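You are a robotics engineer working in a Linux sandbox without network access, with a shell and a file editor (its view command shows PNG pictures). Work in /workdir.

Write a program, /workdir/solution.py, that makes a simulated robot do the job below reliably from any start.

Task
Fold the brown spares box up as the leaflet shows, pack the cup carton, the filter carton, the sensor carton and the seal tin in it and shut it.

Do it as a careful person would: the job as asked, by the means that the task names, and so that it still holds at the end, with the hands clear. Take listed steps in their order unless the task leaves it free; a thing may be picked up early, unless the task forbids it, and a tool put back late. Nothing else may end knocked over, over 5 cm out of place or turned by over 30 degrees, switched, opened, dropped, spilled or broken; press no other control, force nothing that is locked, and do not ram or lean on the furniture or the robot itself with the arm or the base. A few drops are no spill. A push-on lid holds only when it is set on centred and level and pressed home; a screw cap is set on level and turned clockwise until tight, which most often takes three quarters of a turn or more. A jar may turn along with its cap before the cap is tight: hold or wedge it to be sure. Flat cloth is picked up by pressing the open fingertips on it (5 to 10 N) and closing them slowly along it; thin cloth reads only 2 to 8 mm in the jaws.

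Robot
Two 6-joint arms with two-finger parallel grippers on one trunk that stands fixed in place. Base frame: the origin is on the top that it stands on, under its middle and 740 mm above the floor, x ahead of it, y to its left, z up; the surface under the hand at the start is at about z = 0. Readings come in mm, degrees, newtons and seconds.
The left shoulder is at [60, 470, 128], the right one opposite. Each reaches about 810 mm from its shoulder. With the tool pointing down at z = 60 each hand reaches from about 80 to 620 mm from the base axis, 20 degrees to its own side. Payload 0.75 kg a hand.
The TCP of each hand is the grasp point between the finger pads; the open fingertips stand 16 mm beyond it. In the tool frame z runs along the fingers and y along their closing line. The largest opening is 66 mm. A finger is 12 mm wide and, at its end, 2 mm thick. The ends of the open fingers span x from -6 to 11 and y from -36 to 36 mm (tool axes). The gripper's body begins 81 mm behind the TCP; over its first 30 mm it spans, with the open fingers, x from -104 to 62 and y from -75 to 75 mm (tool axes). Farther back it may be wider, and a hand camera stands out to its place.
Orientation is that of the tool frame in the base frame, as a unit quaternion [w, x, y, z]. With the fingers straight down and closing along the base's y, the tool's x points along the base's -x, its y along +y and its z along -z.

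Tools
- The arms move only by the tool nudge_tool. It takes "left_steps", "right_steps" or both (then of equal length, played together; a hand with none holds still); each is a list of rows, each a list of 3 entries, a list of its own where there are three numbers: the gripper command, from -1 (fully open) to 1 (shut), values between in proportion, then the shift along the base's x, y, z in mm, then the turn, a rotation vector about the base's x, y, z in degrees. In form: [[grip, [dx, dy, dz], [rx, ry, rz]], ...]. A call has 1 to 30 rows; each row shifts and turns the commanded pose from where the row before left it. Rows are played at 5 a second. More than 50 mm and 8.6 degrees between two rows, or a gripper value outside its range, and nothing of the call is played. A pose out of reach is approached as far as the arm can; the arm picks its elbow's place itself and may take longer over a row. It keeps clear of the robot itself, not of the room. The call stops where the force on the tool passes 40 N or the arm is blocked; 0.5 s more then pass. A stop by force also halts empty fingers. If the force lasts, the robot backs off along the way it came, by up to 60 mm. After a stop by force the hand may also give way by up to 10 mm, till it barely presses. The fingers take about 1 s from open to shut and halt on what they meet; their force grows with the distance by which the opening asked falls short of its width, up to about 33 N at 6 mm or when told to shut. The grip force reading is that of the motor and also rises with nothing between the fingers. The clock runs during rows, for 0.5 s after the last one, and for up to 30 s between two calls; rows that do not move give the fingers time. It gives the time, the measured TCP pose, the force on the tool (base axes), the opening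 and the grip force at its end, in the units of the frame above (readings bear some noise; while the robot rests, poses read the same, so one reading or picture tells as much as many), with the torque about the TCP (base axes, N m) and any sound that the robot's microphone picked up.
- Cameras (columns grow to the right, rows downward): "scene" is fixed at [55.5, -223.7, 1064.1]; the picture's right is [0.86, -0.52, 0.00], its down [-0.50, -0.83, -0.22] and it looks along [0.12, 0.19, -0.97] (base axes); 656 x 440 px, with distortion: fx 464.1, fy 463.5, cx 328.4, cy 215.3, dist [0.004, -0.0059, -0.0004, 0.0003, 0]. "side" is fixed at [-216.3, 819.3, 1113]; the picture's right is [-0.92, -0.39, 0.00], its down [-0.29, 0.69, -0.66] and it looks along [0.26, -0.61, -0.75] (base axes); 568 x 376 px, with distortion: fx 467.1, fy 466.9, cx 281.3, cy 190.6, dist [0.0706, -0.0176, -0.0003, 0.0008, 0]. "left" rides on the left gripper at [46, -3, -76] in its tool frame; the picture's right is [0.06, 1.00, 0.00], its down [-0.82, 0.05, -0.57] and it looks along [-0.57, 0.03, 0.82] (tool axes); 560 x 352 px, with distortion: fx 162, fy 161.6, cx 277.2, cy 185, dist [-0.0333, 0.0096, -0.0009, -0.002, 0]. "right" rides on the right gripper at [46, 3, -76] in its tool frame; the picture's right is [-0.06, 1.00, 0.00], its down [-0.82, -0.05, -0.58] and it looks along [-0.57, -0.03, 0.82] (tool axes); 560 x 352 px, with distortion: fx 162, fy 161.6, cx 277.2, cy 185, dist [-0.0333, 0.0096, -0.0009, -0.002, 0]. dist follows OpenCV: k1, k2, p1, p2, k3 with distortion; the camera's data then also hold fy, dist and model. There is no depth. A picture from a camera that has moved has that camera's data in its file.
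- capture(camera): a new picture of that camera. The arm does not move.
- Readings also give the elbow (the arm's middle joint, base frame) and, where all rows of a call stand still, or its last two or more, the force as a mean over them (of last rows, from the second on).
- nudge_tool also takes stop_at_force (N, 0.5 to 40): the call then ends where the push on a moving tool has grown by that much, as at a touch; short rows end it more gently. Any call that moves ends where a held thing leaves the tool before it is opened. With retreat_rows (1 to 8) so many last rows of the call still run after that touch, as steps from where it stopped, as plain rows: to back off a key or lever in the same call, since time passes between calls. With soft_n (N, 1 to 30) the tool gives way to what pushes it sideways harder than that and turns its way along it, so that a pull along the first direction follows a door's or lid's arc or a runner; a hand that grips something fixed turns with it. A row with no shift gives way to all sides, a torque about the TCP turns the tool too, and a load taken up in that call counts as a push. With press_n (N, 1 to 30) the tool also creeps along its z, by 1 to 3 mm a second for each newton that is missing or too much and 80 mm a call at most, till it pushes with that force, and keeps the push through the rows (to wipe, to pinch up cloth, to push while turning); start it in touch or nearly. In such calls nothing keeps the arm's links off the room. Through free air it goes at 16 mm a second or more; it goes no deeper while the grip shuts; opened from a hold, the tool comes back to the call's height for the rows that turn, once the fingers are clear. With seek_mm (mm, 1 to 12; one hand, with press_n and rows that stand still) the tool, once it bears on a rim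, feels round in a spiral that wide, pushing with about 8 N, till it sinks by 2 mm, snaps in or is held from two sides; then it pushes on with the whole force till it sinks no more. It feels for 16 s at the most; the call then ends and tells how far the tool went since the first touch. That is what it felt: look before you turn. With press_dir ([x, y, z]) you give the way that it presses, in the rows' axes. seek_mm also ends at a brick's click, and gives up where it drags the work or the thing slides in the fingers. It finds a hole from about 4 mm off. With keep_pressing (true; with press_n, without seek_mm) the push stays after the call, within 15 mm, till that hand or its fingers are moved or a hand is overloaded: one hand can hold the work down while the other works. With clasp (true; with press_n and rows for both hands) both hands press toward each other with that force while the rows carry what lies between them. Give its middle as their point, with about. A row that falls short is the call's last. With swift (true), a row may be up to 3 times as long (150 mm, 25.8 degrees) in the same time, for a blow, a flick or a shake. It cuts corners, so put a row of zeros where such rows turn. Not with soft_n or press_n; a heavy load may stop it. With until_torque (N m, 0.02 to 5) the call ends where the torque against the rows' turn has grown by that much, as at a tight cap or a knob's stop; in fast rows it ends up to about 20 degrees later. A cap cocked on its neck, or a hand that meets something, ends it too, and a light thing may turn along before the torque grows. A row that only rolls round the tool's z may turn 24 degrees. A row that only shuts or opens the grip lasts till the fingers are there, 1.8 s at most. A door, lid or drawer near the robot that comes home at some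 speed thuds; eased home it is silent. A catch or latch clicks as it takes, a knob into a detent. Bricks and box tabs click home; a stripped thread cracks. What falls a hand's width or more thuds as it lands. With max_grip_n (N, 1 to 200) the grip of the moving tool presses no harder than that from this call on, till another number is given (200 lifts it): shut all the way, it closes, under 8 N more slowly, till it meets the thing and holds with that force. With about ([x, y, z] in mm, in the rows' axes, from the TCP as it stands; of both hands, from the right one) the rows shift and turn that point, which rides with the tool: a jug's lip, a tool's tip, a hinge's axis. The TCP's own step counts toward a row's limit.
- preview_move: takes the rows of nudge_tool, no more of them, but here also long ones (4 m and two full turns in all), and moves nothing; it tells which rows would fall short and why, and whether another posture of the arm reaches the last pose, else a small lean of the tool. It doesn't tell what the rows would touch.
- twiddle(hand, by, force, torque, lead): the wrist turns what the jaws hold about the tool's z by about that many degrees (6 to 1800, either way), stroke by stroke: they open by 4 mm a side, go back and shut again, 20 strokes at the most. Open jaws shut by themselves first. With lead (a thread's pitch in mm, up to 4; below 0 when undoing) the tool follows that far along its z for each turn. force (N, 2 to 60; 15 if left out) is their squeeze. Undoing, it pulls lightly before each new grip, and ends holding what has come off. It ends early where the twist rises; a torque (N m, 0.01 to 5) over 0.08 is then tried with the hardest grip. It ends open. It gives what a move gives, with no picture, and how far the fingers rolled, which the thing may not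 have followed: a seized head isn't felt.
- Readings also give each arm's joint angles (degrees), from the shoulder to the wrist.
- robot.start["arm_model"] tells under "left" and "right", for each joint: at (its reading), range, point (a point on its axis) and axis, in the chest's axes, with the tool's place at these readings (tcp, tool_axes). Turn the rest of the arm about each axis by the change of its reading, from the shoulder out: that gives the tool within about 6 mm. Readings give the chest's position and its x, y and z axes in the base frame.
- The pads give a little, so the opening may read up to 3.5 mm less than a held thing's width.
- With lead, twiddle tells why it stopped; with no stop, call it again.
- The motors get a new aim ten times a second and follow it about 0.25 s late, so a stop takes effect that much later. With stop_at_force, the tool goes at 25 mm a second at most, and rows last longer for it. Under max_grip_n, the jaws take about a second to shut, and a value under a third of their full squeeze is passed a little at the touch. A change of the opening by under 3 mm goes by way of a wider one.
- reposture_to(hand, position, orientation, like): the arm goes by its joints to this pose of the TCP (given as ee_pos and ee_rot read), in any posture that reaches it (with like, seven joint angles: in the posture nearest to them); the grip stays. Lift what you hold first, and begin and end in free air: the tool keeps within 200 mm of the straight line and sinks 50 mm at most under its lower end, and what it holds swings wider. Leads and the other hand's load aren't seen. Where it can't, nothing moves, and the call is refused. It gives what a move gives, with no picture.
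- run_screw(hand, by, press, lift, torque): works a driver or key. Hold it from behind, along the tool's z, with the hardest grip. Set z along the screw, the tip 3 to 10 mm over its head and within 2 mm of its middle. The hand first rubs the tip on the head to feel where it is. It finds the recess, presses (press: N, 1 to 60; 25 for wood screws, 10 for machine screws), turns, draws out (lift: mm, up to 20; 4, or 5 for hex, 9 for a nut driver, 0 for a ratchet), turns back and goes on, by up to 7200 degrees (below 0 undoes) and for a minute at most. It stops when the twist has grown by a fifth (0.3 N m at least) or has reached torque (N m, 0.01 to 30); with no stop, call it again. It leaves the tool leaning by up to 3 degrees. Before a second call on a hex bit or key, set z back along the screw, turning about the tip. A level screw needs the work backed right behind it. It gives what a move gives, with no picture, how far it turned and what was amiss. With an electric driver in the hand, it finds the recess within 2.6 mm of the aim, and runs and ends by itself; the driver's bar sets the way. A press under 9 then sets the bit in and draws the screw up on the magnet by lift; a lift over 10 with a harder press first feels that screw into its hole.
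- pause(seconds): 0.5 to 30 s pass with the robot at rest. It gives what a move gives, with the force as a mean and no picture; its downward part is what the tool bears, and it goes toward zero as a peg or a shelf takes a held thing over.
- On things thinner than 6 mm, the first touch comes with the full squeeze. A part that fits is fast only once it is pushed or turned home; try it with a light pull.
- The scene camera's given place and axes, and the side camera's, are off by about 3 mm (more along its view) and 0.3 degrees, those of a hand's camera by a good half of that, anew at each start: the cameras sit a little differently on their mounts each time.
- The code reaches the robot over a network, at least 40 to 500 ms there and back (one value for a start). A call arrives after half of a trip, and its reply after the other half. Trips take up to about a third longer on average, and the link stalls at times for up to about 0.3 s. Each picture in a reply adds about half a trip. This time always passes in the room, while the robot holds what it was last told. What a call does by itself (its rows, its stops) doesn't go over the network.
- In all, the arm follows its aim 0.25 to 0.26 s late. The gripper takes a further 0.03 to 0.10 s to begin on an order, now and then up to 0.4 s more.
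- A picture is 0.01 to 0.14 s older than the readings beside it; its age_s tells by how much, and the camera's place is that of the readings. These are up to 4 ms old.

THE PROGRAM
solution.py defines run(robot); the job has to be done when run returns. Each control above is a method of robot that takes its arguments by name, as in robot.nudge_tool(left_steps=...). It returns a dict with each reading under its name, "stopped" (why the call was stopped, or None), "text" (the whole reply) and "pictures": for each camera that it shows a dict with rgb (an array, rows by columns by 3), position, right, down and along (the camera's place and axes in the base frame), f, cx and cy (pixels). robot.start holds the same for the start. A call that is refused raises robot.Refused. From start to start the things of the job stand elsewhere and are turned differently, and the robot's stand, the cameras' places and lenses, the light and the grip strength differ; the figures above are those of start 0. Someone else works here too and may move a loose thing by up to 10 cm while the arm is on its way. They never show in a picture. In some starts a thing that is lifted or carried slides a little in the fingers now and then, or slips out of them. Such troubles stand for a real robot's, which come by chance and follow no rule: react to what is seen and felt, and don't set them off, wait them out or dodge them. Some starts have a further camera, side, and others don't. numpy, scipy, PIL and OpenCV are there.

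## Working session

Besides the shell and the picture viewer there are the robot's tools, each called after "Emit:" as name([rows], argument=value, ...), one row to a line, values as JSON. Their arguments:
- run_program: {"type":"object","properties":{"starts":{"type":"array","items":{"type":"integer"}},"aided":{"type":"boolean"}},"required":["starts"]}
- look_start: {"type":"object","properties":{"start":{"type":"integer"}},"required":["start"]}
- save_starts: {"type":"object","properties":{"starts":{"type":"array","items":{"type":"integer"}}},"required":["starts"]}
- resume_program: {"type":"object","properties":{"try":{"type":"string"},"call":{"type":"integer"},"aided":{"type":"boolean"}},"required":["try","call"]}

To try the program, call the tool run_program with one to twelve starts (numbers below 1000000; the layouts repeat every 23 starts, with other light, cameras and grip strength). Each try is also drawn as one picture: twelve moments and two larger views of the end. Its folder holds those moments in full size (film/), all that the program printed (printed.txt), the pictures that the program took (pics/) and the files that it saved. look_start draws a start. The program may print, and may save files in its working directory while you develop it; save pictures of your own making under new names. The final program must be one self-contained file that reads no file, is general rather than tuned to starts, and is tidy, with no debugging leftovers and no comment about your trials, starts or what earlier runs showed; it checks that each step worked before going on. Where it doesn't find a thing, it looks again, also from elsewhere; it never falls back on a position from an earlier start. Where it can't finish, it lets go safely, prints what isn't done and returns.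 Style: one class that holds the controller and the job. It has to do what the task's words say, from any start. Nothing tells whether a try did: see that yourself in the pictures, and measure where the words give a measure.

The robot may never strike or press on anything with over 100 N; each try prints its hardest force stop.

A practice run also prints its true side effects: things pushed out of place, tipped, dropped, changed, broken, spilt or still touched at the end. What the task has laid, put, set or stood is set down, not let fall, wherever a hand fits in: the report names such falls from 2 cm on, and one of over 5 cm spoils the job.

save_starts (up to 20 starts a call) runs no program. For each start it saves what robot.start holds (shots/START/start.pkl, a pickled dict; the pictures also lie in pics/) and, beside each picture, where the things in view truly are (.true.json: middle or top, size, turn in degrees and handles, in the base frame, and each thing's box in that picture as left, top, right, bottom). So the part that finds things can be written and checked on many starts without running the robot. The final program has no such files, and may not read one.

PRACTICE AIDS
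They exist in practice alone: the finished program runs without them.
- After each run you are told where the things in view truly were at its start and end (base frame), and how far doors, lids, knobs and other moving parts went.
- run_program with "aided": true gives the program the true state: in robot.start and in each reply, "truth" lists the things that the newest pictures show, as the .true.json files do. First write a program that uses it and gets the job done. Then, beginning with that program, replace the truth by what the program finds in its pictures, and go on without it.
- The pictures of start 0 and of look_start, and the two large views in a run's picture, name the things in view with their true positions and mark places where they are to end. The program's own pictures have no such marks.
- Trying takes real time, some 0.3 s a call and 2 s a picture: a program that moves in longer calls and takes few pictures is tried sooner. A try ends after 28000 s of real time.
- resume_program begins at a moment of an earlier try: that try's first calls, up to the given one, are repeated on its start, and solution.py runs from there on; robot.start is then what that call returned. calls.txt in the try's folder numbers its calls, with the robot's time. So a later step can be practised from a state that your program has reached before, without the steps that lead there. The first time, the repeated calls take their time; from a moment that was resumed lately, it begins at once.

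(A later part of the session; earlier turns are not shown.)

```bash
cd /workdir; rm -rf tmp/src_042; cp -r src tmp/src_042; for s in 0 5; do echo == $s; grep -v "  look\|choose\|peck" runs/042_start$s/out.txt | sed 's/np.float64//; s/array//g' | cut -c1-130; done
```

```text
== 0
[6] STEP 0 calibrate left t 10 box [163.9 139.8  17.6]
[18] STEP 1 calibrate right t 32 box [159.5 138.8  17.6]
[30] STEP 2 fold_side + t 59 box [160.9 139.2  17.7]
[30] slide 18.0 [([ 60. , 160. ,   4.5]), ([  40. , -150. ,    4.5])]
[47] slide 19.0 [([ 60. , 220. ,   4.5]), ([  40. , -150. ,    4.5])]
[96]   done s+ 86/84
[96] STEP 3 fold_side - t 206 box [202.7  92.4  -0.3]
[133]   done s- 87/86
[133] STEP 4 fold_ear back + t 291 box [203.5  88.8  -0.9]
[143]   done be+ 79/81
[143] STEP 5 fold_ear back - t 323 box [203.4  88.7  -1. ]
[153]   done be- 79/81
[153] STEP 6 fold_ear front + t 355 box [202.6  88.3  -1.1]
[169]   done fe+ 79/81
[169] STEP 7 fold_ear front - t 406 box [201.7  90.3  -1.5]
[184]   done fe- 79/81
[184] STEP 8 fold_front t 455 box [200.1  93.6  -1.6]
[212] STOP stopped in row 5 (right hand): the held thing left the tool; the commanded pose is now the measured one [('fold_front',
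[213] STOP stopped in row 1 (right hand): the held thing left the tool; the commanded pose is now the measured one [('fold_front',
[222] STOP stopped in row 4 (right hand): the held thing left the tool; the commanded pose is now the measured one [('fold_front',
[233]   done front 90/90 rim 82/80 inner 97/99
[233] STEP 9 raise_back t 568 box [200.3  90.2  -0.6]
[271]   done back 33/30 lid 19/23 flap 3/-1
[271] STEP 10 square_back t 650 box [192.4  -2.9   1.2]
[287]   done back 41/39 lid 21/24
[287] STEP 11 fold_wing - t 694 box [191.5  -6.4   1.2]
[287] make_room [191.5  -6.4   1.2] ((18.047957661657307), ([203.5,  -6.4,  -8.8]))
[316] make_room [204.   -5.1  -9. ] ((51.460304843383966), ([204. ,  -5.1,  -4. ]))
[331] TROUBLE the left hand has no room for its work
[350] STOP stopped in row 16 (left hand): the held thing left the tool; the commanded pose is now the measured one [('fold_wing', 
[357]   done back 36/33 lid 13/nan w- 95/97
[357] STEP 12 fold_wing + t 862 box [201.5  -7.8  -3.9]
[357] make_room [201.5  -7.8  -3.9] ((19.900403454244554), ([189.5,  -7.8,  11.1]))
[394] STOP stopped in row 16 (left hand): the held thing left the tool; the commanded pose is now the measured one [('fold_wing', 
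[395] STOP stopped in row 1 (left hand): the held thing left the tool; the commanded pose is now the measured one [('fold_wing', 3
[402]   done back 31/29 lid 13/nan w+ 94/94
[402] STEP 13 fold_flap t 982 box [186.8  -9.3  11.7]
[435]   done back 34/27 lid 10/19 flap 63/62
[435] STEP 14 pack cup carton t 1062 box [194.8  -1.9   3.4]
[460] STEP 15 pack filter carton t 1117 box [195.7  -2.3   3.5]
[482] STEP 16 pack sensor carton t 1161 box [195.3  -2.1   3.3]
[500] STEP 17 pack seal tin t 1198 box [191.7  -3.4   3.2]
[518] STEP 18 shut t 1238 box [191.7  -7.7   3.7]
[553]   done back 90/90 lid 93/92 flap 88/88
[557] END t 1327 dbox [1.1 0.5 0. ] 
== 5
[6] STEP 0 calibrate left t 7 box [165.9 128.2  20.1]
[18] STEP 1 calibrate right t 29 box [167.7 127.3  20.1]
[30] STEP 2 fold_side + t 54 box [167.8 128.8  20.2]
[30] slide 18.0 [([ 60. , 160. ,   4.5]), ([  40. , -150. ,    4.5])]
[60] STOP stopped in row 14 (right hand): the held thing left the tool; the commanded pose is now the measured one [('fold_side', 
[67] TROUBLE the side did not come up
[114]   done s+ 85/85
[114] STEP 3 fold_side - t 237 box [212.1  90.6   0.5]
[126] STOP stopped in row 14 (right hand): the held thing left the tool; the commanded pose is now the measured one [('fold_side',
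[133] TROUBLE the side did not come up
[180]   done s- 87/85
[180] STEP 4 fold_ear back + t 370 box [211.   86.5   1. ]
[190]   done be+ 79/81
[190] STEP 5 fold_ear back - t 401 box [211.3  86.2   1.1]
[200]   done be- 79/81
[200] STEP 6 fold_ear front + t 432 box [210.2  85.6   1.4]
[216]   done fe+ 79/80
[216] STEP 7 fold_ear front - t 482 box [210.   86.9   1.5]
[232]   done fe- 79/82
[232] STEP 8 fold_front t 535 box [209.7  87.7   1.3]
[281]   done front 89/90 rim 82/80 inner 97/99
[281] STEP 9 raise_back t 672 box [207.9  68.6   0.7]
[319]   done back 37/35 lid 14/17 flap 3/-1
[319] STEP 10 square_back t 750 box [188.6  -6.8   1.8]
[334]   done back 44/42 lid 15/18
[334] STEP 11 fold_wing - t 790 box [186.6  -9.6   1.5]
[334] make_room [186.6  -9.6   1.5] ((17.32432772585436), ([198.6,   5.4,  -3.5]))
[369] STOP stopped in row 16 (right hand): the held thing left the tool; the commanded pose is now the measured one [('fold_wing',
[376]   done back 41/39 lid 12/nan w- 98/98
[376] STEP 12 fold_wing + t 899 box [197.3   1.   -2.6]
[393] STOP stopped in row 16 (right hand): the held thing left the tool; the commanded pose is now the measured one [('fold_wing',
[400]   done back 39/38 lid 15/nan w+ 96/98
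[400] STEP 13 fold_flap t 971 box [195.    1.5  -0.6]
[419]   done back 37/34 lid 14/18 flap 64/62
[419] STEP 14 pack cup carton t 1026 box [195.2   1.1   0. ]
[439] STEP 15 pack filter carton t 1072 box [195.5   1.    0.2]
[457] STEP 16 pack sensor carton t 1106 box [195.1   1.2   0.2]
[475] STEP 17 pack seal tin t 1143 box [195.8   1.5   0.3]
[493] STEP 18 shut t 1180 box [195.9   1.5   0.6]
[527] TROUBLE the lid is not shut
[568] TROUBLE the lid is not shut
[609]   done back 88/87 lid 93/93 flap 88/87
[613] END t 1423 dbox [-3.6  2.3 -0.1] 
```

```bash
cd /workdir; for s in 20 7; do echo == $s; grep -v "  look\|choose" runs/042_start$s/out.txt | sed 's/np.float64//; s/array//g' | cut -c1-170; done; grep peck runs/042_start[05]/out.txt | cut -c10-
```

```text
== 20
[6] STEP 0 calibrate left t 9 box [142.3 144.5  -2.7]
[18] STEP 1 calibrate right t 28 box [140.3 145.8  -2.8]
[30] STEP 2 fold_side + t 51 box [139.5 145.1  -2.9]
[30] slide 18.0 [([ 60. , 160. ,   4.5]), ([  40. , -150. ,    4.5])]
[57]   peck [93.3 96.3  3.1] 4.0 66.0
[59]   peck [99.3 96.4  0.5] 3.1 54.8
[82]   done s+ 85/84
[82] STEP 3 fold_side - t 156 box [206.4  92.3   0.4]
[88]   peck [-95.7  95.9   2.8] 4.0 65.5
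[90]   peck [-98.2  95.5   2.6] 2.8 58.5
[92]   peck [-97.9  96.9   2.7] 2.8 60.1
[94]   peck [-99.3  97.6   0.5] 2.8 56.3
[117]   done s- 84/83
[117] STEP 4 fold_ear back + t 220 box [210.9  91.4  -2.2]
[127]   done be+ 79/81
[127] STEP 5 fold_ear back - t 249 box [210.8  91.9  -2.3]
[137]   done be- 79/81
[137] STEP 6 fold_ear front + t 279 box [210.5  91.5  -2.4]
[153]   done fe+ 79/81
[153] STEP 7 fold_ear front - t 326 box [209.8  92.5  -2.3]
[168]   done fe- 79/80
[168] STEP 8 fold_front t 373 box [209.1  93.2  -2.4]
[206] TROUBLE the right hand does not hold the folded front wall
[216] slide 3.0 [([ 60. , 220. ,   4.5]), ([ 40. , -45. ,   4.5])]
[222] STOP stopped in row 8 (right hand): the force on the tool passed its limit at 40 N (the readings are from after the [('bring_box', 5), ('slide_blank', 15), ('hold',
[222] TROUBLE stopped in row 8 (right hand): the force on the tool passed its limit at 40 N (the readings are from after the stop); the commanded pose is now the measured
[232] slide -inf []
[232] TROUBLE no room to slide the blank
[240] slide -inf []
[240] TROUBLE no room to slide the blank
[244] END t 517 dbox [ 4.5 -0.1 -0.1] s+ 89/84 be+ 79/74
== 7
[6] STEP 0 calibrate left t 9 box [182.3 122.2 -29.1]
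[18] STEP 1 calibrate right t 27 box [183.5 120.  -29.1]
[30] STEP 2 fold_side + t 49 box [182.3 120.9 -29.1]
[30] slide 19.0 [([ 60. , 220. ,   4.5]), ([  40. , -150. ,    4.5])]
[57]   peck [93.9 95.4  3.5] 4.0 66.0
[59]   peck [98.9 95.7  0.7] 3.5 56.0
[82]   done s+ 86/84
[82] STEP 3 fold_side - t 157 box [201.7  97.9  -0.9]
[88]   peck [-94.2  95.8   3.7] 4.0 65.1
[90]   peck [-98.8  96.    1.2] 3.7 56.1
[92] STOP stopped in row 12 (right hand): the held thing left the tool; the commanded pose is now the measured one [('fold_side', 17), ('start_side', 19), ('move', 4)]
[99] TROUBLE the side did not come up
[121]   peck [-95.1  97.2   4.2] 4.0 65.6
[123]   peck [-98.7  97.8   1.7] 4.2 57.6
[146]   done s- 86/85
[146] STEP 4 fold_ear back + t 272 box [202.1  92.   -1.8]
[156]   done be+ 79/80
[156] STEP 5 fold_ear back - t 302 box [202.4  91.8  -1.8]
[166]   done be- 79/81
[166] STEP 6 fold_ear front + t 331 box [201.6  91.5  -1.7]
[182]   done fe+ 79/81
[182] STEP 7 fold_ear front - t 381 box [200.3  93.   -1.8]
[197]   done fe- 79/81
[197] STEP 8 fold_front t 425 box [200.2  94.6  -1.8]
[224] STOP stopped in row 5 (left hand): the held thing left the tool; the commanded pose is now the measured one [('fold_front', 15), ('move', 4)]
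[225] STOP stopped in row 1 (left hand): the held thing left the tool; the commanded pose is now the measured one [('fold_front', 15), ('move', 4)]
[240]   done front 90/90 rim 82/81 inner 97/98
[240] STEP 9 raise_back t 512 box [201.3  90.9  -2.6]
[270] STOP stopped in row 6 (right hand): the force on the tool passed its limit at 40 N (the readings are from after the [('raise_back', 20), ('move', 4)]
[270] TROUBLE stopped in row 6 (right hand): the force on the tool passed its limit at 40 N (the readings are from after the stop); the commanded pose is now the measured
[281] TROUBLE the left hand has no room for its work
[290] TROUBLE the left hand has no room for its work
[299] TROUBLE the left hand has no room for its work
[303] END t 608 dbox [20.3 51.1 64.9] back 33/-2 lid 104/34 flap 16/3 be+ 77/69
start0/out.txt:[71]   peck [94.8 97.1  3.3] 4.0 65.9
start0/out.txt:[73]   peck [99.  97.   0.9] 3.3 57.8
start0/out.txt:[108]   peck [-93.7  98.1   3. ] 4.0 65.6
start0/out.txt:[110]   peck [-99.6  98.2   0.6] 3.0 55.5
start5/out.txt:[56]   peck [92.1 95.7  4.8] 4.0 66.1
start5/out.txt:[58]   peck [99.3 95.7  2.2] 4.8 51.6
start5/out.txt:[89]   peck [90.5 94.4  3.5] 4.0 65.7
start5/out.txt:[91]   peck [99.6 95.5  1. ] 3.5 48.4
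start5/out.txt:[120]   peck [-94.5  96.7   4.2] 4.0 65.7
start5/out.txt:[122]   peck [-97.1  96.    3.8] 4.2 57.0
start5/out.txt:[124]   peck [-98.3  97.3   1.3] 4.2 55.5
start5/out.txt:[155]   peck [-93.6  96.5   4.2] 4.0 65.4
start5/out.txt:[157]   peck [-98.7  97.    1.3] 4.2 54.5
```

View /workdir/runs/042_start0/film.png

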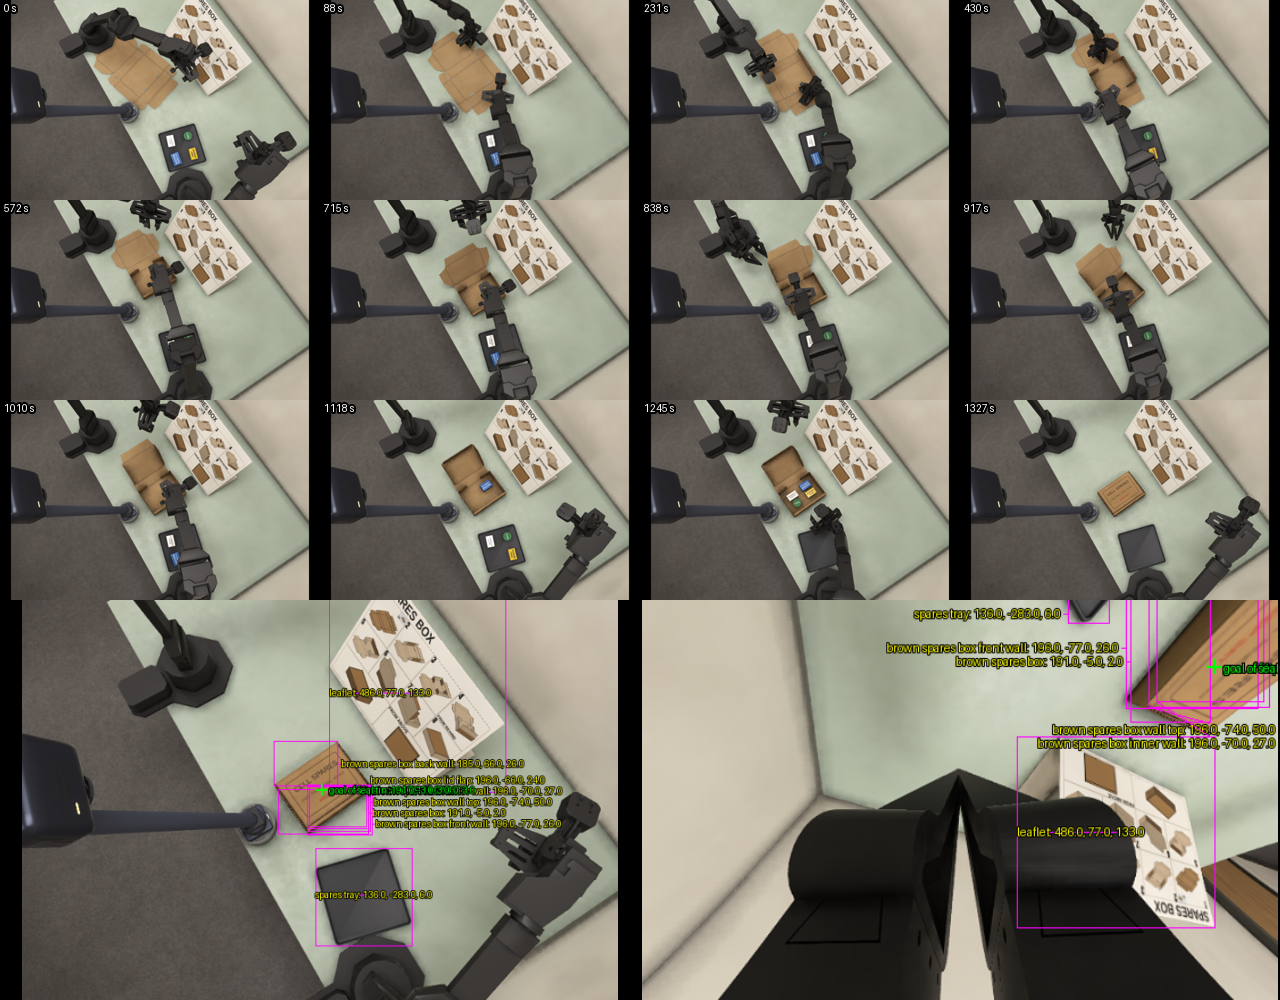

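```bash
cd /workdir; ls; wc -l src/*.py; cat mk.py; cat show.py
```

```text
__pycache__
chk.py
dev.py
ed.py
exp1.py
hdr.py
kin.py
mk.py
mock.py
mockall.sh
pics
res.sh
runs
shots
show.py
solution.py
src
start0
tmp
tools.py
  151 src/a_head.py
  232 src/b_arm.py
  305 src/c_see.py
   82 src/c_zfind.py
  193 src/d_room.py
  144 src/d_zseat.py
  223 src/e_fold.py
  160 src/f_lid.py
  160 src/g_job.py
 1650 total
"""python3 mk.py ['body of run(robot)' | - ] : dev solution with the sources frozen in"""
import sys,glob
src=''.join(open(f).read() for f in sorted(glob.glob('/workdir/src/*.py')))
body=sys.argv[1] if len(sys.argv)>1 else 'Dev(robot).run()'
tail=sys.stdin.read() if body=='-' else 'def run(robot):\n    '+body+'\n'
open('/workdir/solution.py','w').write("import os; os.environ['OMP_NUM_THREADS']='1'; os.environ['OPENBLAS_NUM_THREADS']='1'\nFROZEN="+repr(src)+'\n'+open('/workdir/dev.py').read()+'\n'+tail)
compile(open('/workdir/solution.py').read(),'s','exec')
"""python3 show.py RUN FIRST LAST [finger] : calls of a run"""
import sys; from dev import *
d=rundir(sys.argv[1]); L=readlog(d); f=first_of(d); a,b=int(sys.argv[2]),int(sys.argv[3]); fin=int(sys.argv[4]) if len(sys.argv)>4 else 0
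told={}
for c in range(max(a-1,f+1),min(b+1,f+len(L))):
    e=L[c-f]
    if e[0]=='capture' or e[3] is None: continue
    j=job_at(e); t=truth_of(e[2],j.mirrored); bx=t.pop('box',None)
    ch=' '.join(f'{short(k)}={v:.0f}' for k,v in t.items() if abs(v-told.get(k,0))>1.4); told.update({k:v for k,v in t.items() if abs(v-told.get(k,0))>1.4})
    if c<a: continue
    o,Y=j.box_pose(); line=f"{c} {'.'.join(f'{n}{l}' for n,l in e[4] if n not in ('move','attempt'))[-34:]} "
    for h in HANDS:
        if j.real(h)+'_steps' in e[1] or e[0]=='pause' and 0:
            p,R=j.tool(h,j.goal[h]); g=Y.T@(p+R@(TIP+[0,fin*j.width[h]/2,0])-o)
            line+=f"{h[0]} {j.fingertip(h,fin)} err{(j.fingertip(h,fin)-g).round().astype(int)} F{(Y.T@j.force[h]).round().astype(int)} w{j.width[h]} "
    print(' '.join((line+(f'box{np.round(bx[:4]).astype(int)} ' if bx else '')+ch+(' STOP' if e[2].get('stopped') else '')+(' CLICK' if 'click' in e[2]['text'] else '')+(' THUD' if 'thud' in e[2]['text'] else '')).split()).replace('[ ','[').replace(' ]',']'))
```

```bash
cd /workdir; cat src/a_head.py src/b_arm.py
```

```text
"""Folds the brown spares box as its leaflet shows, packs the four spares in it and shuts it.

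Everything is worked out in a frame in which the lid of the flat blank points to the left arm;
where it points to the right arm, readings, pictures and commands are mirrored.
Box frame: origin under the middle of the floor, x across the box, y toward the lid, z up.
"""
import re
from collections import namedtuple
from contextlib import suppress
from itertools import product

import cv2
import numpy as np
from scipy.ndimage import map_coordinates
from scipy.spatial.distance import cdist
from scipy.spatial.transform import Rotation

HANDS = ("left", "right")
OTHER = {"left": "right", "right": "left"}
SIGN = {"left": -1, "right": 1}
MIRROR = np.diag([1.0, -1.0, 1.0])
FLANGE = np.array([[0.0, 0.0, 1.0], [0.0, 1.0, 0.0], [-1.0, 0.0, 0.0]])
LIMITS = np.radians([[-170, 170], [-50, 66], [24, 174], [-170, 170], [14, 122], [-170, 170]])
ENDS = np.radians([[-173, 173], [-100, 68.5], [5, 176.5], [-173, 173], [-100, 124.5], [-173, 173]])
UPRIGHT = np.radians([0.0, 0.0, 90.0, 0.0, 80.0, 0.0])
REST = np.radians([52.0, -6.0, 84.0, 0.0, 95.0, 0.0])
OPENING = 66.0
TIP = np.array([3.4, 0.0, 16.0])
STIFFNESS = np.array([115.0, 360.0, 290.0, 60.0, 140.0, 30.0])
LAG = np.array([[0.2, -0.05, 0.2, 0.2, 0.2, 0.25], [-0.2, -0.75, -0.95, -0.2, -0.4, -0.1]])

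# Balls (x, y, z, radius) in the tool frame that enclose a finger, from its inner face, and the rest of the hand.
FINGER = np.array([[3, 2, 11, 5], [2, 4, 0, 9], [0, 9, -20, 14], [0, 15, -42, 21], [0, 16, -64, 23]], float)
PALM = np.array([[x, y, -92, 22] for x in (-22, 17) for y in (-57, -20, 20, 57)]
                + [[50, 0, -84, 16], [-60, 0, -118, 30], [-95, 0, -124, 32]]
                + [[0, 0, z, 40] for z in (-130, -165, -200)], float)
CARD = 3.0
TABLE = np.array([175.0, 184.0, 168.0])
SPARES = {"cup carton": (56.0, 38.0, 22.0), "filter carton": (54.0, 34.0, 20.0),
          "sensor carton": (52.0, 32.0, 20.0), "seal tin": (42.0, 42.0, 19.0)}
BERTHS = {"cup carton": (42.0, 25.0), "sensor carton": (42.0, -22.0), "filter carton": (-42.0, 24.0), "seal tin": (-42.0, -21.0)}
TRAY = 4.0
LEANS = [(closing, across) for across in (0, 8, 16) for closing in (-1, 1)]

# stage of the work: (best pose of the box, the yaws that it may have)
SEATS = {"flat": ((205.0, 95.0, 0.0), range(-4, 11, 2)), "lid": ((195.0, 0.0, 3.0), range(1, 6))}

# name: (parent, first end of the crease, second end, the rest of the outline), all on the flat blank.
# Going from the first end to the second, the panel lies to the left, so a positive turn lifts it.
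PANELS = {
    "floor": (None, (-96.5, -71.5), (96.5, -71.5), [(96.5, 71.5), (-96.5, 71.5)]),
    "front": ("floor", (97.0, -71.5), (-97.0, -71.5), [(-97.0, -120.0), (97.0, -120.0)]),
    "rim": ("front", (93.5, -120.0), (-93.5, -120.0), [(-93.2, -126.7), (93.2, -126.7)]),
    "inner": ("rim", (93.2, -126.7), (-93.2, -126.7), [(-90.5, -172.0), (90.5, -172.0)]),
    "back": ("floor", (-96.0, 71.5), (96.0, 71.5), [(96.0, 119.5), (-96.0, 119.5)]),
    "lid": ("back", (-92.0, 119.5), (92.0, 119.5), [(92.0, 252.8), (-92.0, 252.8)]),
    "flap": ("lid", (-87.0, 252.8), (87.0, 252.8), [(75.0, 292.5), (-75.0, 292.5)]),
    "side+": ("floor", (96.5, 68.5), (96.5, -68.5), [(144.7, -68.5), (144.7, 68.5)]),
    "front ear+": ("side+", (142.3, -68.5), (100.0, -68.5), [(100.0, -128.3), (132.5, -128.3), (142.3, -107.0)]),
    "back ear+": ("side+", (100.0, 68.5), (142.3, 68.5), [(142.3, 103.0), (133.5, 123.5), (100.0, 123.5)]),
    "wing+": ("lid", (92.0, 244.5), (92.0, 125.5),
              [(101.0, 128.5), (112.0, 139.0), (123.0, 153.0), (132.5, 168.0), (132.5, 229.5)]),
}
PANELS.update({
    name[:-1] + "-": (parent.replace("+", "-"), (-b[0], b[1]), (-a[0], a[1]), [(-x, y) for x, y in rest[::-1]])
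    for name, (parent, a, b, rest) in PANELS.items() if name.endswith("+")})
CREASES = [name for name in PANELS if name != "floor"]

# Layout of the estimated state. An arm: joint offsets, shift and turn of its foot, sag of three
# joints, shift and turn of its camera. A fixed camera: shift and turn. The box: x, y, yaw. (mm, degrees)
SPREAD = {
    "left": [1.0, 1.0, 1.0, 3.0, 2.0, 2.0, 3.0, 3.0, 1.5, 0.4, 0.4, 0.2, 0.3, 0.4, 0.2, 2.0, 1.6, 2.2, 0.2, 0.2, 0.2],
    "scene": [3.0, 3.0, 5.0, 0.35, 0.35, 0.35],
    "box": [100.0, 100.0, 30.0],
}
SPREAD.update(right=SPREAD["left"], side=SPREAD["scene"], **{name: [0.3] for name in CREASES})
WANDER = [0.3] * 6 + [1.0] * 3 + [0.0] * 12
SLOT = {}
for _name, _spread in SPREAD.items():
    _first = sum(len(v) for v in SLOT.values())
    SLOT[_name] = np.arange(_first, _first + len(_spread))


def turn(vector):
    """Rotation matrix of a rotation vector in degrees."""
    return cv2.Rodrigues(np.radians(np.asarray(vector, float)))[0]


def turn_of(matrix):
    """Rotation vector in degrees of a rotation matrix."""
    return Rotation.from_matrix(matrix).as_rotvec(degrees=True)


def about(axis, angle):
    """Rotation matrix about the x, y or z axis (0, 1, 2) by an angle in radians."""
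    c, s = np.cos(angle), np.sin(angle)
    if axis == 0:
        return np.array([[1, 0, 0], [0, c, -s], [0, s, c]])
    if axis == 1:
        return np.array([[c, 0, s], [0, 1, 0], [-s, 0, c]])
    return np.array([[c, -s, 0], [s, c, 0], [0, 0, 1]])


def unit(vector):
    vector = np.asarray(vector, float)
    return vector / (np.linalg.norm(vector, axis=-1, keepdims=True) + 1e-12)


def aim(along, closing):
    """Tool orientation with the fingers along one direction and their closing line nearest another."""
    z = unit(along)
    y = unit(closing - np.dot(closing, z) * z)
    return np.array([np.cross(y, z), y, z]).T


def lean(across, along, closing):
    """Orientation of a tool that points down, its body leaning toward +x and +y by these angles."""
    return aim([-np.tan(np.radians(across)), -np.tan(np.radians(along)), -1.0], np.asarray(closing, float))


Stop = namedtuple("Stop", "point rotation finger opening push", defaults=[(0.0, 0.0, 0.0)])


class Trouble(Exception):
    """A step that cannot be carried out."""


class BoxJob:
    """The controller of both arms, the estimate of where everything is, and the job itself."""

    def __init__(self, robot):
        self.robot = robot
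        self.mirrored = False
        spread = np.concatenate([SPREAD[name] for name in SLOT])
        self.state = np.zeros(len(spread))
        self.cover = np.diag(spread ** 2)
        self.joints, self.width, self.force = {}, {}, {}
        self.order, self.goal = {}, {}
        self.grip = {hand: OPENING for hand in HANDS}
        self.way = {hand: np.zeros(6) for hand in HANDS}
        self.lead = {hand: np.zeros(6) for hand in HANDS}
        self.lag = {hand: LAG.copy() for hand in HANDS}
        self.pushing = {hand: np.zeros(3) for hand in HANDS}
        self.clicks = 0
        self.holding = {}
        self.gains = {}
        self.leaflet = None
        self.spares, self.packed = {}, set()
        self.fixed = [name for name in ("scene", "side") if name in robot.start["pictures"]]
        self.edges = self.edge_points()
        self.read(robot.start)

    # ------------------------------------------------------------------ kinematics

    @staticmethod
    def chain(hand, q):
        """Nominal pose of the TCP, with a point on each joint's axis and the axes."""
        s = SIGN[hand]
        shoulder = np.array([60.0, -470.0 * s, 128.0])
        r1 = about(2, s * q[0])
        r2 = r1 @ about(1, q[1])
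        r3 = r2 @ about(1, q[2] - np.pi / 2)
        r4 = r3 @ about(0, s * q[3])
        r5 = r4 @ about(1, q[4])
        elbow = shoulder + r2 @ [60.0, 0.0, 300.0]
        wrist = elbow + 300.0 * r3[:, 0]
        points = np.array([shoulder, shoulder, elbow, wrist, wrist, wrist])
        axes = np.array([s * r1[:, 2], r1[:, 1], r1[:, 1], s * r3[:, 0], r4[:, 1], s * r5[:, 0]])
        return wrist + 200.0 * r5[:, 0], r5 @ about(0, s * q[5]) @ FLANGE, points, axes

    @staticmethod
    def inverse(hand, position, rotation, near):
        """Nominal joint angles for a pose of the TCP, with the wrist as near as may be to the given angles."""
        s = SIGN[hand]
        wrist = position - 200.0 * rotation[:, 2] - [60.0, -470.0 * s, 128.0]
        upper, crank = np.hypot(60.0, 300.0), np.arctan2(60.0, 300.0)
        bend = np.arccos(np.clip((wrist @ wrist - upper ** 2 - 300.0 ** 2) / (600.0 * upper), -1.0, 1.0))
        waist = np.arctan2(wrist[1], wrist[0])
        lift = (np.arctan2(np.hypot(wrist[0], wrist[1]), wrist[2]) - crank
                - np.arctan2(300.0 * np.sin(bend), upper + 300.0 * np.cos(bend)))
        m = (about(2, waist) @ about(1, lift + bend + crank - np.pi / 2)).T @ rotation @ FLANGE.T
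        options = [np.array([s * waist, lift, bend + crank, s * np.arctan2(k * m[1, 0], -k * m[2, 0]),
                             k * np.arccos(np.clip(m[0, 0], -1.0, 1.0)), s * np.arctan2(k * m[0, 1], k * m[0, 2])])
                   for k in (1, -1)]
        q = min(options, key=lambda q: np.abs(q - near)[3:].sum())
        return near + (q - near + np.pi) % (2 * np.pi) - np.pi

    def moments(self, hand, q):
        """Lever of the arm's weight about each joint, as a share of what it is at full stretch."""
        position, rotation, points, axes = self.chain(hand, q)
        palm = position - 110.0 * rotation[:, 2]
        lever = np.cross(np.array([palm, (points[2] + points[3]) / 2, points[2]])[:, None] - points, [0, 0, -1.0])
        lever = (lever * axes).sum(2)
        return np.array([lever[:, 1].sum() / 1450.0, lever[:2, 2].sum() / 540.0, lever[0, 4] / 90.0])

    def offsets(self, hand, q, state):
        mine = state[SLOT[hand]]
        offset = mine[:6].copy()
        offset[[1, 2, 4]] += mine[12:15] * self.moments(hand, q)
        foot = np.array([60.0, -470.0 * SIGN[hand], 0.0])
        rotation = turn(mine[9:12])
        return np.radians(offset), foot + mine[6:9] - rotation @ foot, rotation

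    def tool(self, hand, q=None, state=None):
        """True pose of the TCP at these joint readings."""
        q = self.joints[hand] if q is None else q
        offset, shift, tilt = self.offsets(hand, q, self.state if state is None else state)
        position, rotation = self.chain(hand, q + offset)[:2]
        return shift + tilt @ position, tilt @ rotation

    def solve(self, hand, position, rotation, near):
        """Joint readings at which the TCP truly has this pose."""
        q = near
        for _ in range(2):
            offset, shift, tilt = self.offsets(hand, q, self.state)
            q = self.inverse(hand, tilt.T @ (position - shift), tilt.T @ rotation, q + offset) - offset
        return q

    @staticmethod
    def hand_balls(opening):
        return np.vstack([(FINGER + [0, opening / 2, 0, 0]) * [1, side, 1, 1] for side in (1, -1)] + [PALM])

    def within_reach(self, q):
        """Whether the joints can stand like this, with the open hand as far from the arm's foot as the robot keeps it."""
        if np.any(q < LIMITS[:, 0]) or np.any(q > LIMITS[:, 1]):
            return False
        (position, rotation), own = self.chain("left", q)[:2], self.hand_balls(OPENING)
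        x, y, z = (position + own[:, :3] @ rotation.T - [53.0, 477.0, 67.0]).T
        return (np.hypot(np.maximum(np.hypot(x, y) - 99.0, 0.0), np.maximum(z, 0.0)) - own[:, 3]).min() > 30.0

    # ------------------------------------------------------------------ talking to the robot

    def real(self, hand):
        """The robot's own name for a hand or a camera."""
        return HANDS[1 - HANDS.index(hand)] if self.mirrored and hand in HANDS else hand

    def read(self, reply):
        flip = MIRROR if self.mirrored else np.eye(3)
        for hand in HANDS:
            name = self.real(hand)
            rotation = Rotation.from_quat(np.roll(reply[name + "_ee_rot"], -1)).as_matrix()
            q = np.radians(np.delete(reply[name + "_joint angles"], 2))
            position, axes_now, points, axes = self.chain(hand, q)
            slopes = np.vstack([np.cross(axes, position - points).T / 0.1, np.degrees(axes.T) / 0.14, np.degrees(np.eye(6)) / 0.11])
            misses = np.concatenate([(flip @ reply[name + "_ee_pos"] - position) / 0.1,
                                     turn_of(flip @ rotation @ flip @ axes_now.T) / 0.14, np.zeros(6)])
            self.joints[hand] = q + np.linalg.lstsq(slopes, misses, rcond=None)[0]
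            self.width[hand] = reply[name + "_grip_width"]
            self.force[hand] = flip @ reply[name + "_contact_force"]
        self.clicks += reply["text"].count("click")

    def reposture(self, hand, q):
        """Goes to these joint readings by the joints; afterwards the commanded pose is known exactly."""
        flip = MIRROR if self.mirrored else np.eye(3)
        position, rotation = self.chain(hand, q)[:2]
        quaternion = np.roll(Rotation.from_matrix(flip @ rotation @ flip).as_quat(), 1)
        self.read(self.robot.reposture_to(hand=self.real(hand), position=(flip @ position).tolist(),
                                          orientation=quaternion.tolist(),
                                          like=np.insert(np.degrees(q), 2, 0.0).tolist()))
        self.order[hand] = q.copy()
        self.goal[hand] = self.joints[hand].copy()
        self.way[hand] = np.zeros(6)

    def friction(self, hand, q, way):
        """By how much each joint's command has to lead it to keep it moving this way."""
        lag = self.lag[hand].copy()
        lag[:, 1] -= np.array([0.3, 2.45]) * self.moments(hand, q)[0]
        return np.radians(lag[0] * (1 + way) / 2 + lag[1] * (1 - way) / 2)

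    def at_ease(self, hand):
        """The command under which an arm stays where it is and pushes on nothing."""
        return self.joints[hand] + self.friction(hand, self.joints[hand], np.zeros(6))

    def yielding(self, hand, q, push):
        """By how much each joint's command has to lead it for the fingertips to push with this force."""
        position, rotation, points, axes = self.chain(hand, q)
        torque = np.cross(axes, position + rotation @ TIP - points) @ push / 1000.0
        return torque / STIFFNESS

    def row_for(self, hand, q, opening, push):
        """The robot's rows for one entry of a track, with each joint's command leading it by its friction and by the push."""
        flip = MIRROR if self.mirrored else np.eye(3)
        lead = self.yielding(hand, q, push)
        change = np.degrees(q + lead - self.goal[hand] - self.lead[hand])
        self.way[hand] = np.clip(self.way[hand] + change / 0.06, -1.0, 1.0)
        order = q + lead + self.friction(hand, q, self.way[hand])
        before, after = self.chain(hand, self.order[hand]), self.chain(hand, order)
        shift, twist = flip @ (after[0] - before[0]), turn_of(flip @ after[1] @ before[1].T @ flip)
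        parts = int(max(np.linalg.norm(shift) / 49.0, np.linalg.norm(twist) / 8.5)) + 1
        self.goal[hand], self.lead[hand], self.order[hand], self.grip[hand] = q, lead, order, opening
        return [[float(np.clip(1.0 - 2.0 * opening / OPENING, -1.0, 1.0)), (shift / parts).tolist(), (twist / parts).tolist()]] * parts

    def play(self, tracks, free=False, again=4, **options):
        """Plays tracks of (joint readings, opening, push); moves through free air teach the joints' friction."""
        before_all = dict(self.joints)
        rows, entries = {hand: [] for hand in tracks}, []
        for index in range(max(map(len, tracks.values()))):
            new = {hand: self.row_for(hand, *track[min(index, len(track) - 1)]) for hand, track in tracks.items()}
            count = max(map(len, new.values()))
            for hand, mine in new.items():
                rows[hand] += mine + [[mine[0][0], [0.0] * 3, [0.0] * 3]] * (count - len(mine))
            entries += [index] * count
        for first in range(0, len(entries), 30):
            reply = self.robot.nudge_tool(**{self.real(hand) + "_steps": mine[first:first + 30] for hand, mine in rows.items()}, **options)
            self.read(reply)
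            if reply["stopped"] or "out of reach" in reply["text"]:
                self.order.update({hand: self.at_ease(hand) for hand in (HANDS if reply["stopped"] else tracks)})
                if not again or "left the tool" not in str(reply["stopped"]):
                    self.goal, self.pushing = dict(self.joints), {hand: np.zeros(3) for hand in HANDS}
                    raise Trouble(reply["stopped"] or "a pose was out of reach")
                row = re.search(r"row (\d+)", reply["stopped"])
                done = entries[min(first + (int(row[1]) if row else 30), len(entries)) - 1]
                rest = {hand: [(self.goal[hand], self.grip[hand], self.pushing[hand])] for hand in HANDS}
                rest.update({hand: track[min(done, len(track) - 1):] for hand, track in tracks.items()})
                return self.play(rest, False, again - 1, **options)
        for hand in tracks if free else ():
            short = np.degrees(self.goal[hand] - self.joints[hand])
            moved = np.degrees(np.abs(self.joints[hand] - before_all[hand])) > 0.1
            for row, way in enumerate((1, -1)):
                self.lag[hand][row] += 0.6 * np.clip(short, -0.6, 0.6) * (self.way[hand] == way) * (moved | (short * way > 0))

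    # ------------------------------------------------------------------ moves

    def box_pose(self, state=None):
        x, y, yaw = (self.state if state is None else state)[SLOT["box"]]
        return np.array([x, y, 0.0]), about(2, np.radians(yaw))

    def place(self, point, rotation, finger=0, opening=0.0):
        """Pose of the TCP that brings a fingertip (+1, -1; 0 for the middle) to a point of the box frame."""
        origin, yaw = self.box_pose()
        return origin + yaw @ (point - rotation @ (TIP + [0.0, finger * opening / 2, 0.0])), yaw @ rotation

    def fingertip(self, hand, finger=0):
        """Where a fingertip is, in the box frame."""
        origin, yaw = self.box_pose()
        position, rotation = self.tool(hand)
        return yaw.T @ (position + rotation @ (TIP + [0.0, finger * self.width[hand] / 2, 0.0]) - origin)

    def here(self, hand, opening):
        """The stop at which a hand stands."""
        return Stop(self.fingertip(hand), self.box_pose()[1].T @ self.tool(hand, self.goal[hand])[1], 0, opening)

    def wait(self, seconds):
        self.read(self.robot.pause(seconds=seconds))

    def track(self, hand, stops, step=12.0):
        """Rows through stops of (pose, opening, push in the base frame), in straight lines of the fingertips."""
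        q, opening, push = self.goal[hand], self.grip[hand], self.pushing[hand]
        position, rotation = self.tool(hand, q)
        rows = []
        for (new_position, new_rotation), new_opening, new_push in stops:
            tip, new_tip = position + rotation @ TIP, new_position + new_rotation @ TIP
            swing = turn_of(new_rotation @ rotation.T)
            count = int(max(np.linalg.norm(new_tip - tip) / step, np.linalg.norm(swing) / min(6.5, step / 2),
                            abs(new_opening - opening) / 14.0, np.linalg.norm(new_push - push) / 2.5)) + 1
            for share in np.arange(1, count + 1) / count:
                now = turn(swing * share) @ rotation
                q = np.clip(self.solve(hand, tip + (new_tip - tip) * share - now @ TIP, now, q), *ENDS.T)
                rows.append((q, opening + (new_opening - opening) * share, push + (new_push - push) * share))
            position, rotation, opening, push = new_position, new_rotation, new_opening, new_push
        self.pushing[hand] = push
        return rows

    def move(self, hand, stops, step=12.0, free=False, **options):
        """Goes through stops of (point, rotation, finger, opening, push), all in the box frame."""
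        yaw = self.box_pose()[1]
        stops = [(self.place(*stop[:4]), stop.opening, yaw @ stop.push) for stop in stops]
        self.play({hand: self.track(hand, stops, step)}, free, **options)

    def move_both(self, left, right, step=12.0):
        """Takes each hand to a stop, both in the same time."""
        yaw = self.box_pose()[1]
        tracks = {hand: self.track(hand, [(self.place(*stop[:4]), stop.opening, yaw @ stop.push)], step)
                  for hand, stop in zip(HANDS, (left, right))}
        count = max(map(len, tracks.values()))
        self.play({hand: [track[index * len(track) // count] for index in range(count)] for hand, track in tracks.items()})

    def swing(self, hand, start, end):
        """Joint readings for the rows that take the joints straight from one posture to another."""
        poses = [self.chain(hand, start + (end - start) * share) for share in np.linspace(0.0, 1.0, 13)]
        count = int(12 * max(max(np.linalg.norm(b[0] - a[0]) / 30.0, np.linalg.norm(turn_of(b[1] @ a[1].T)) / 6.5)
                             for a, b in zip(poses, poses[1:]))) + 1
        return [start + (end - start) * share for share in np.arange(1, count + 1) / count]
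```

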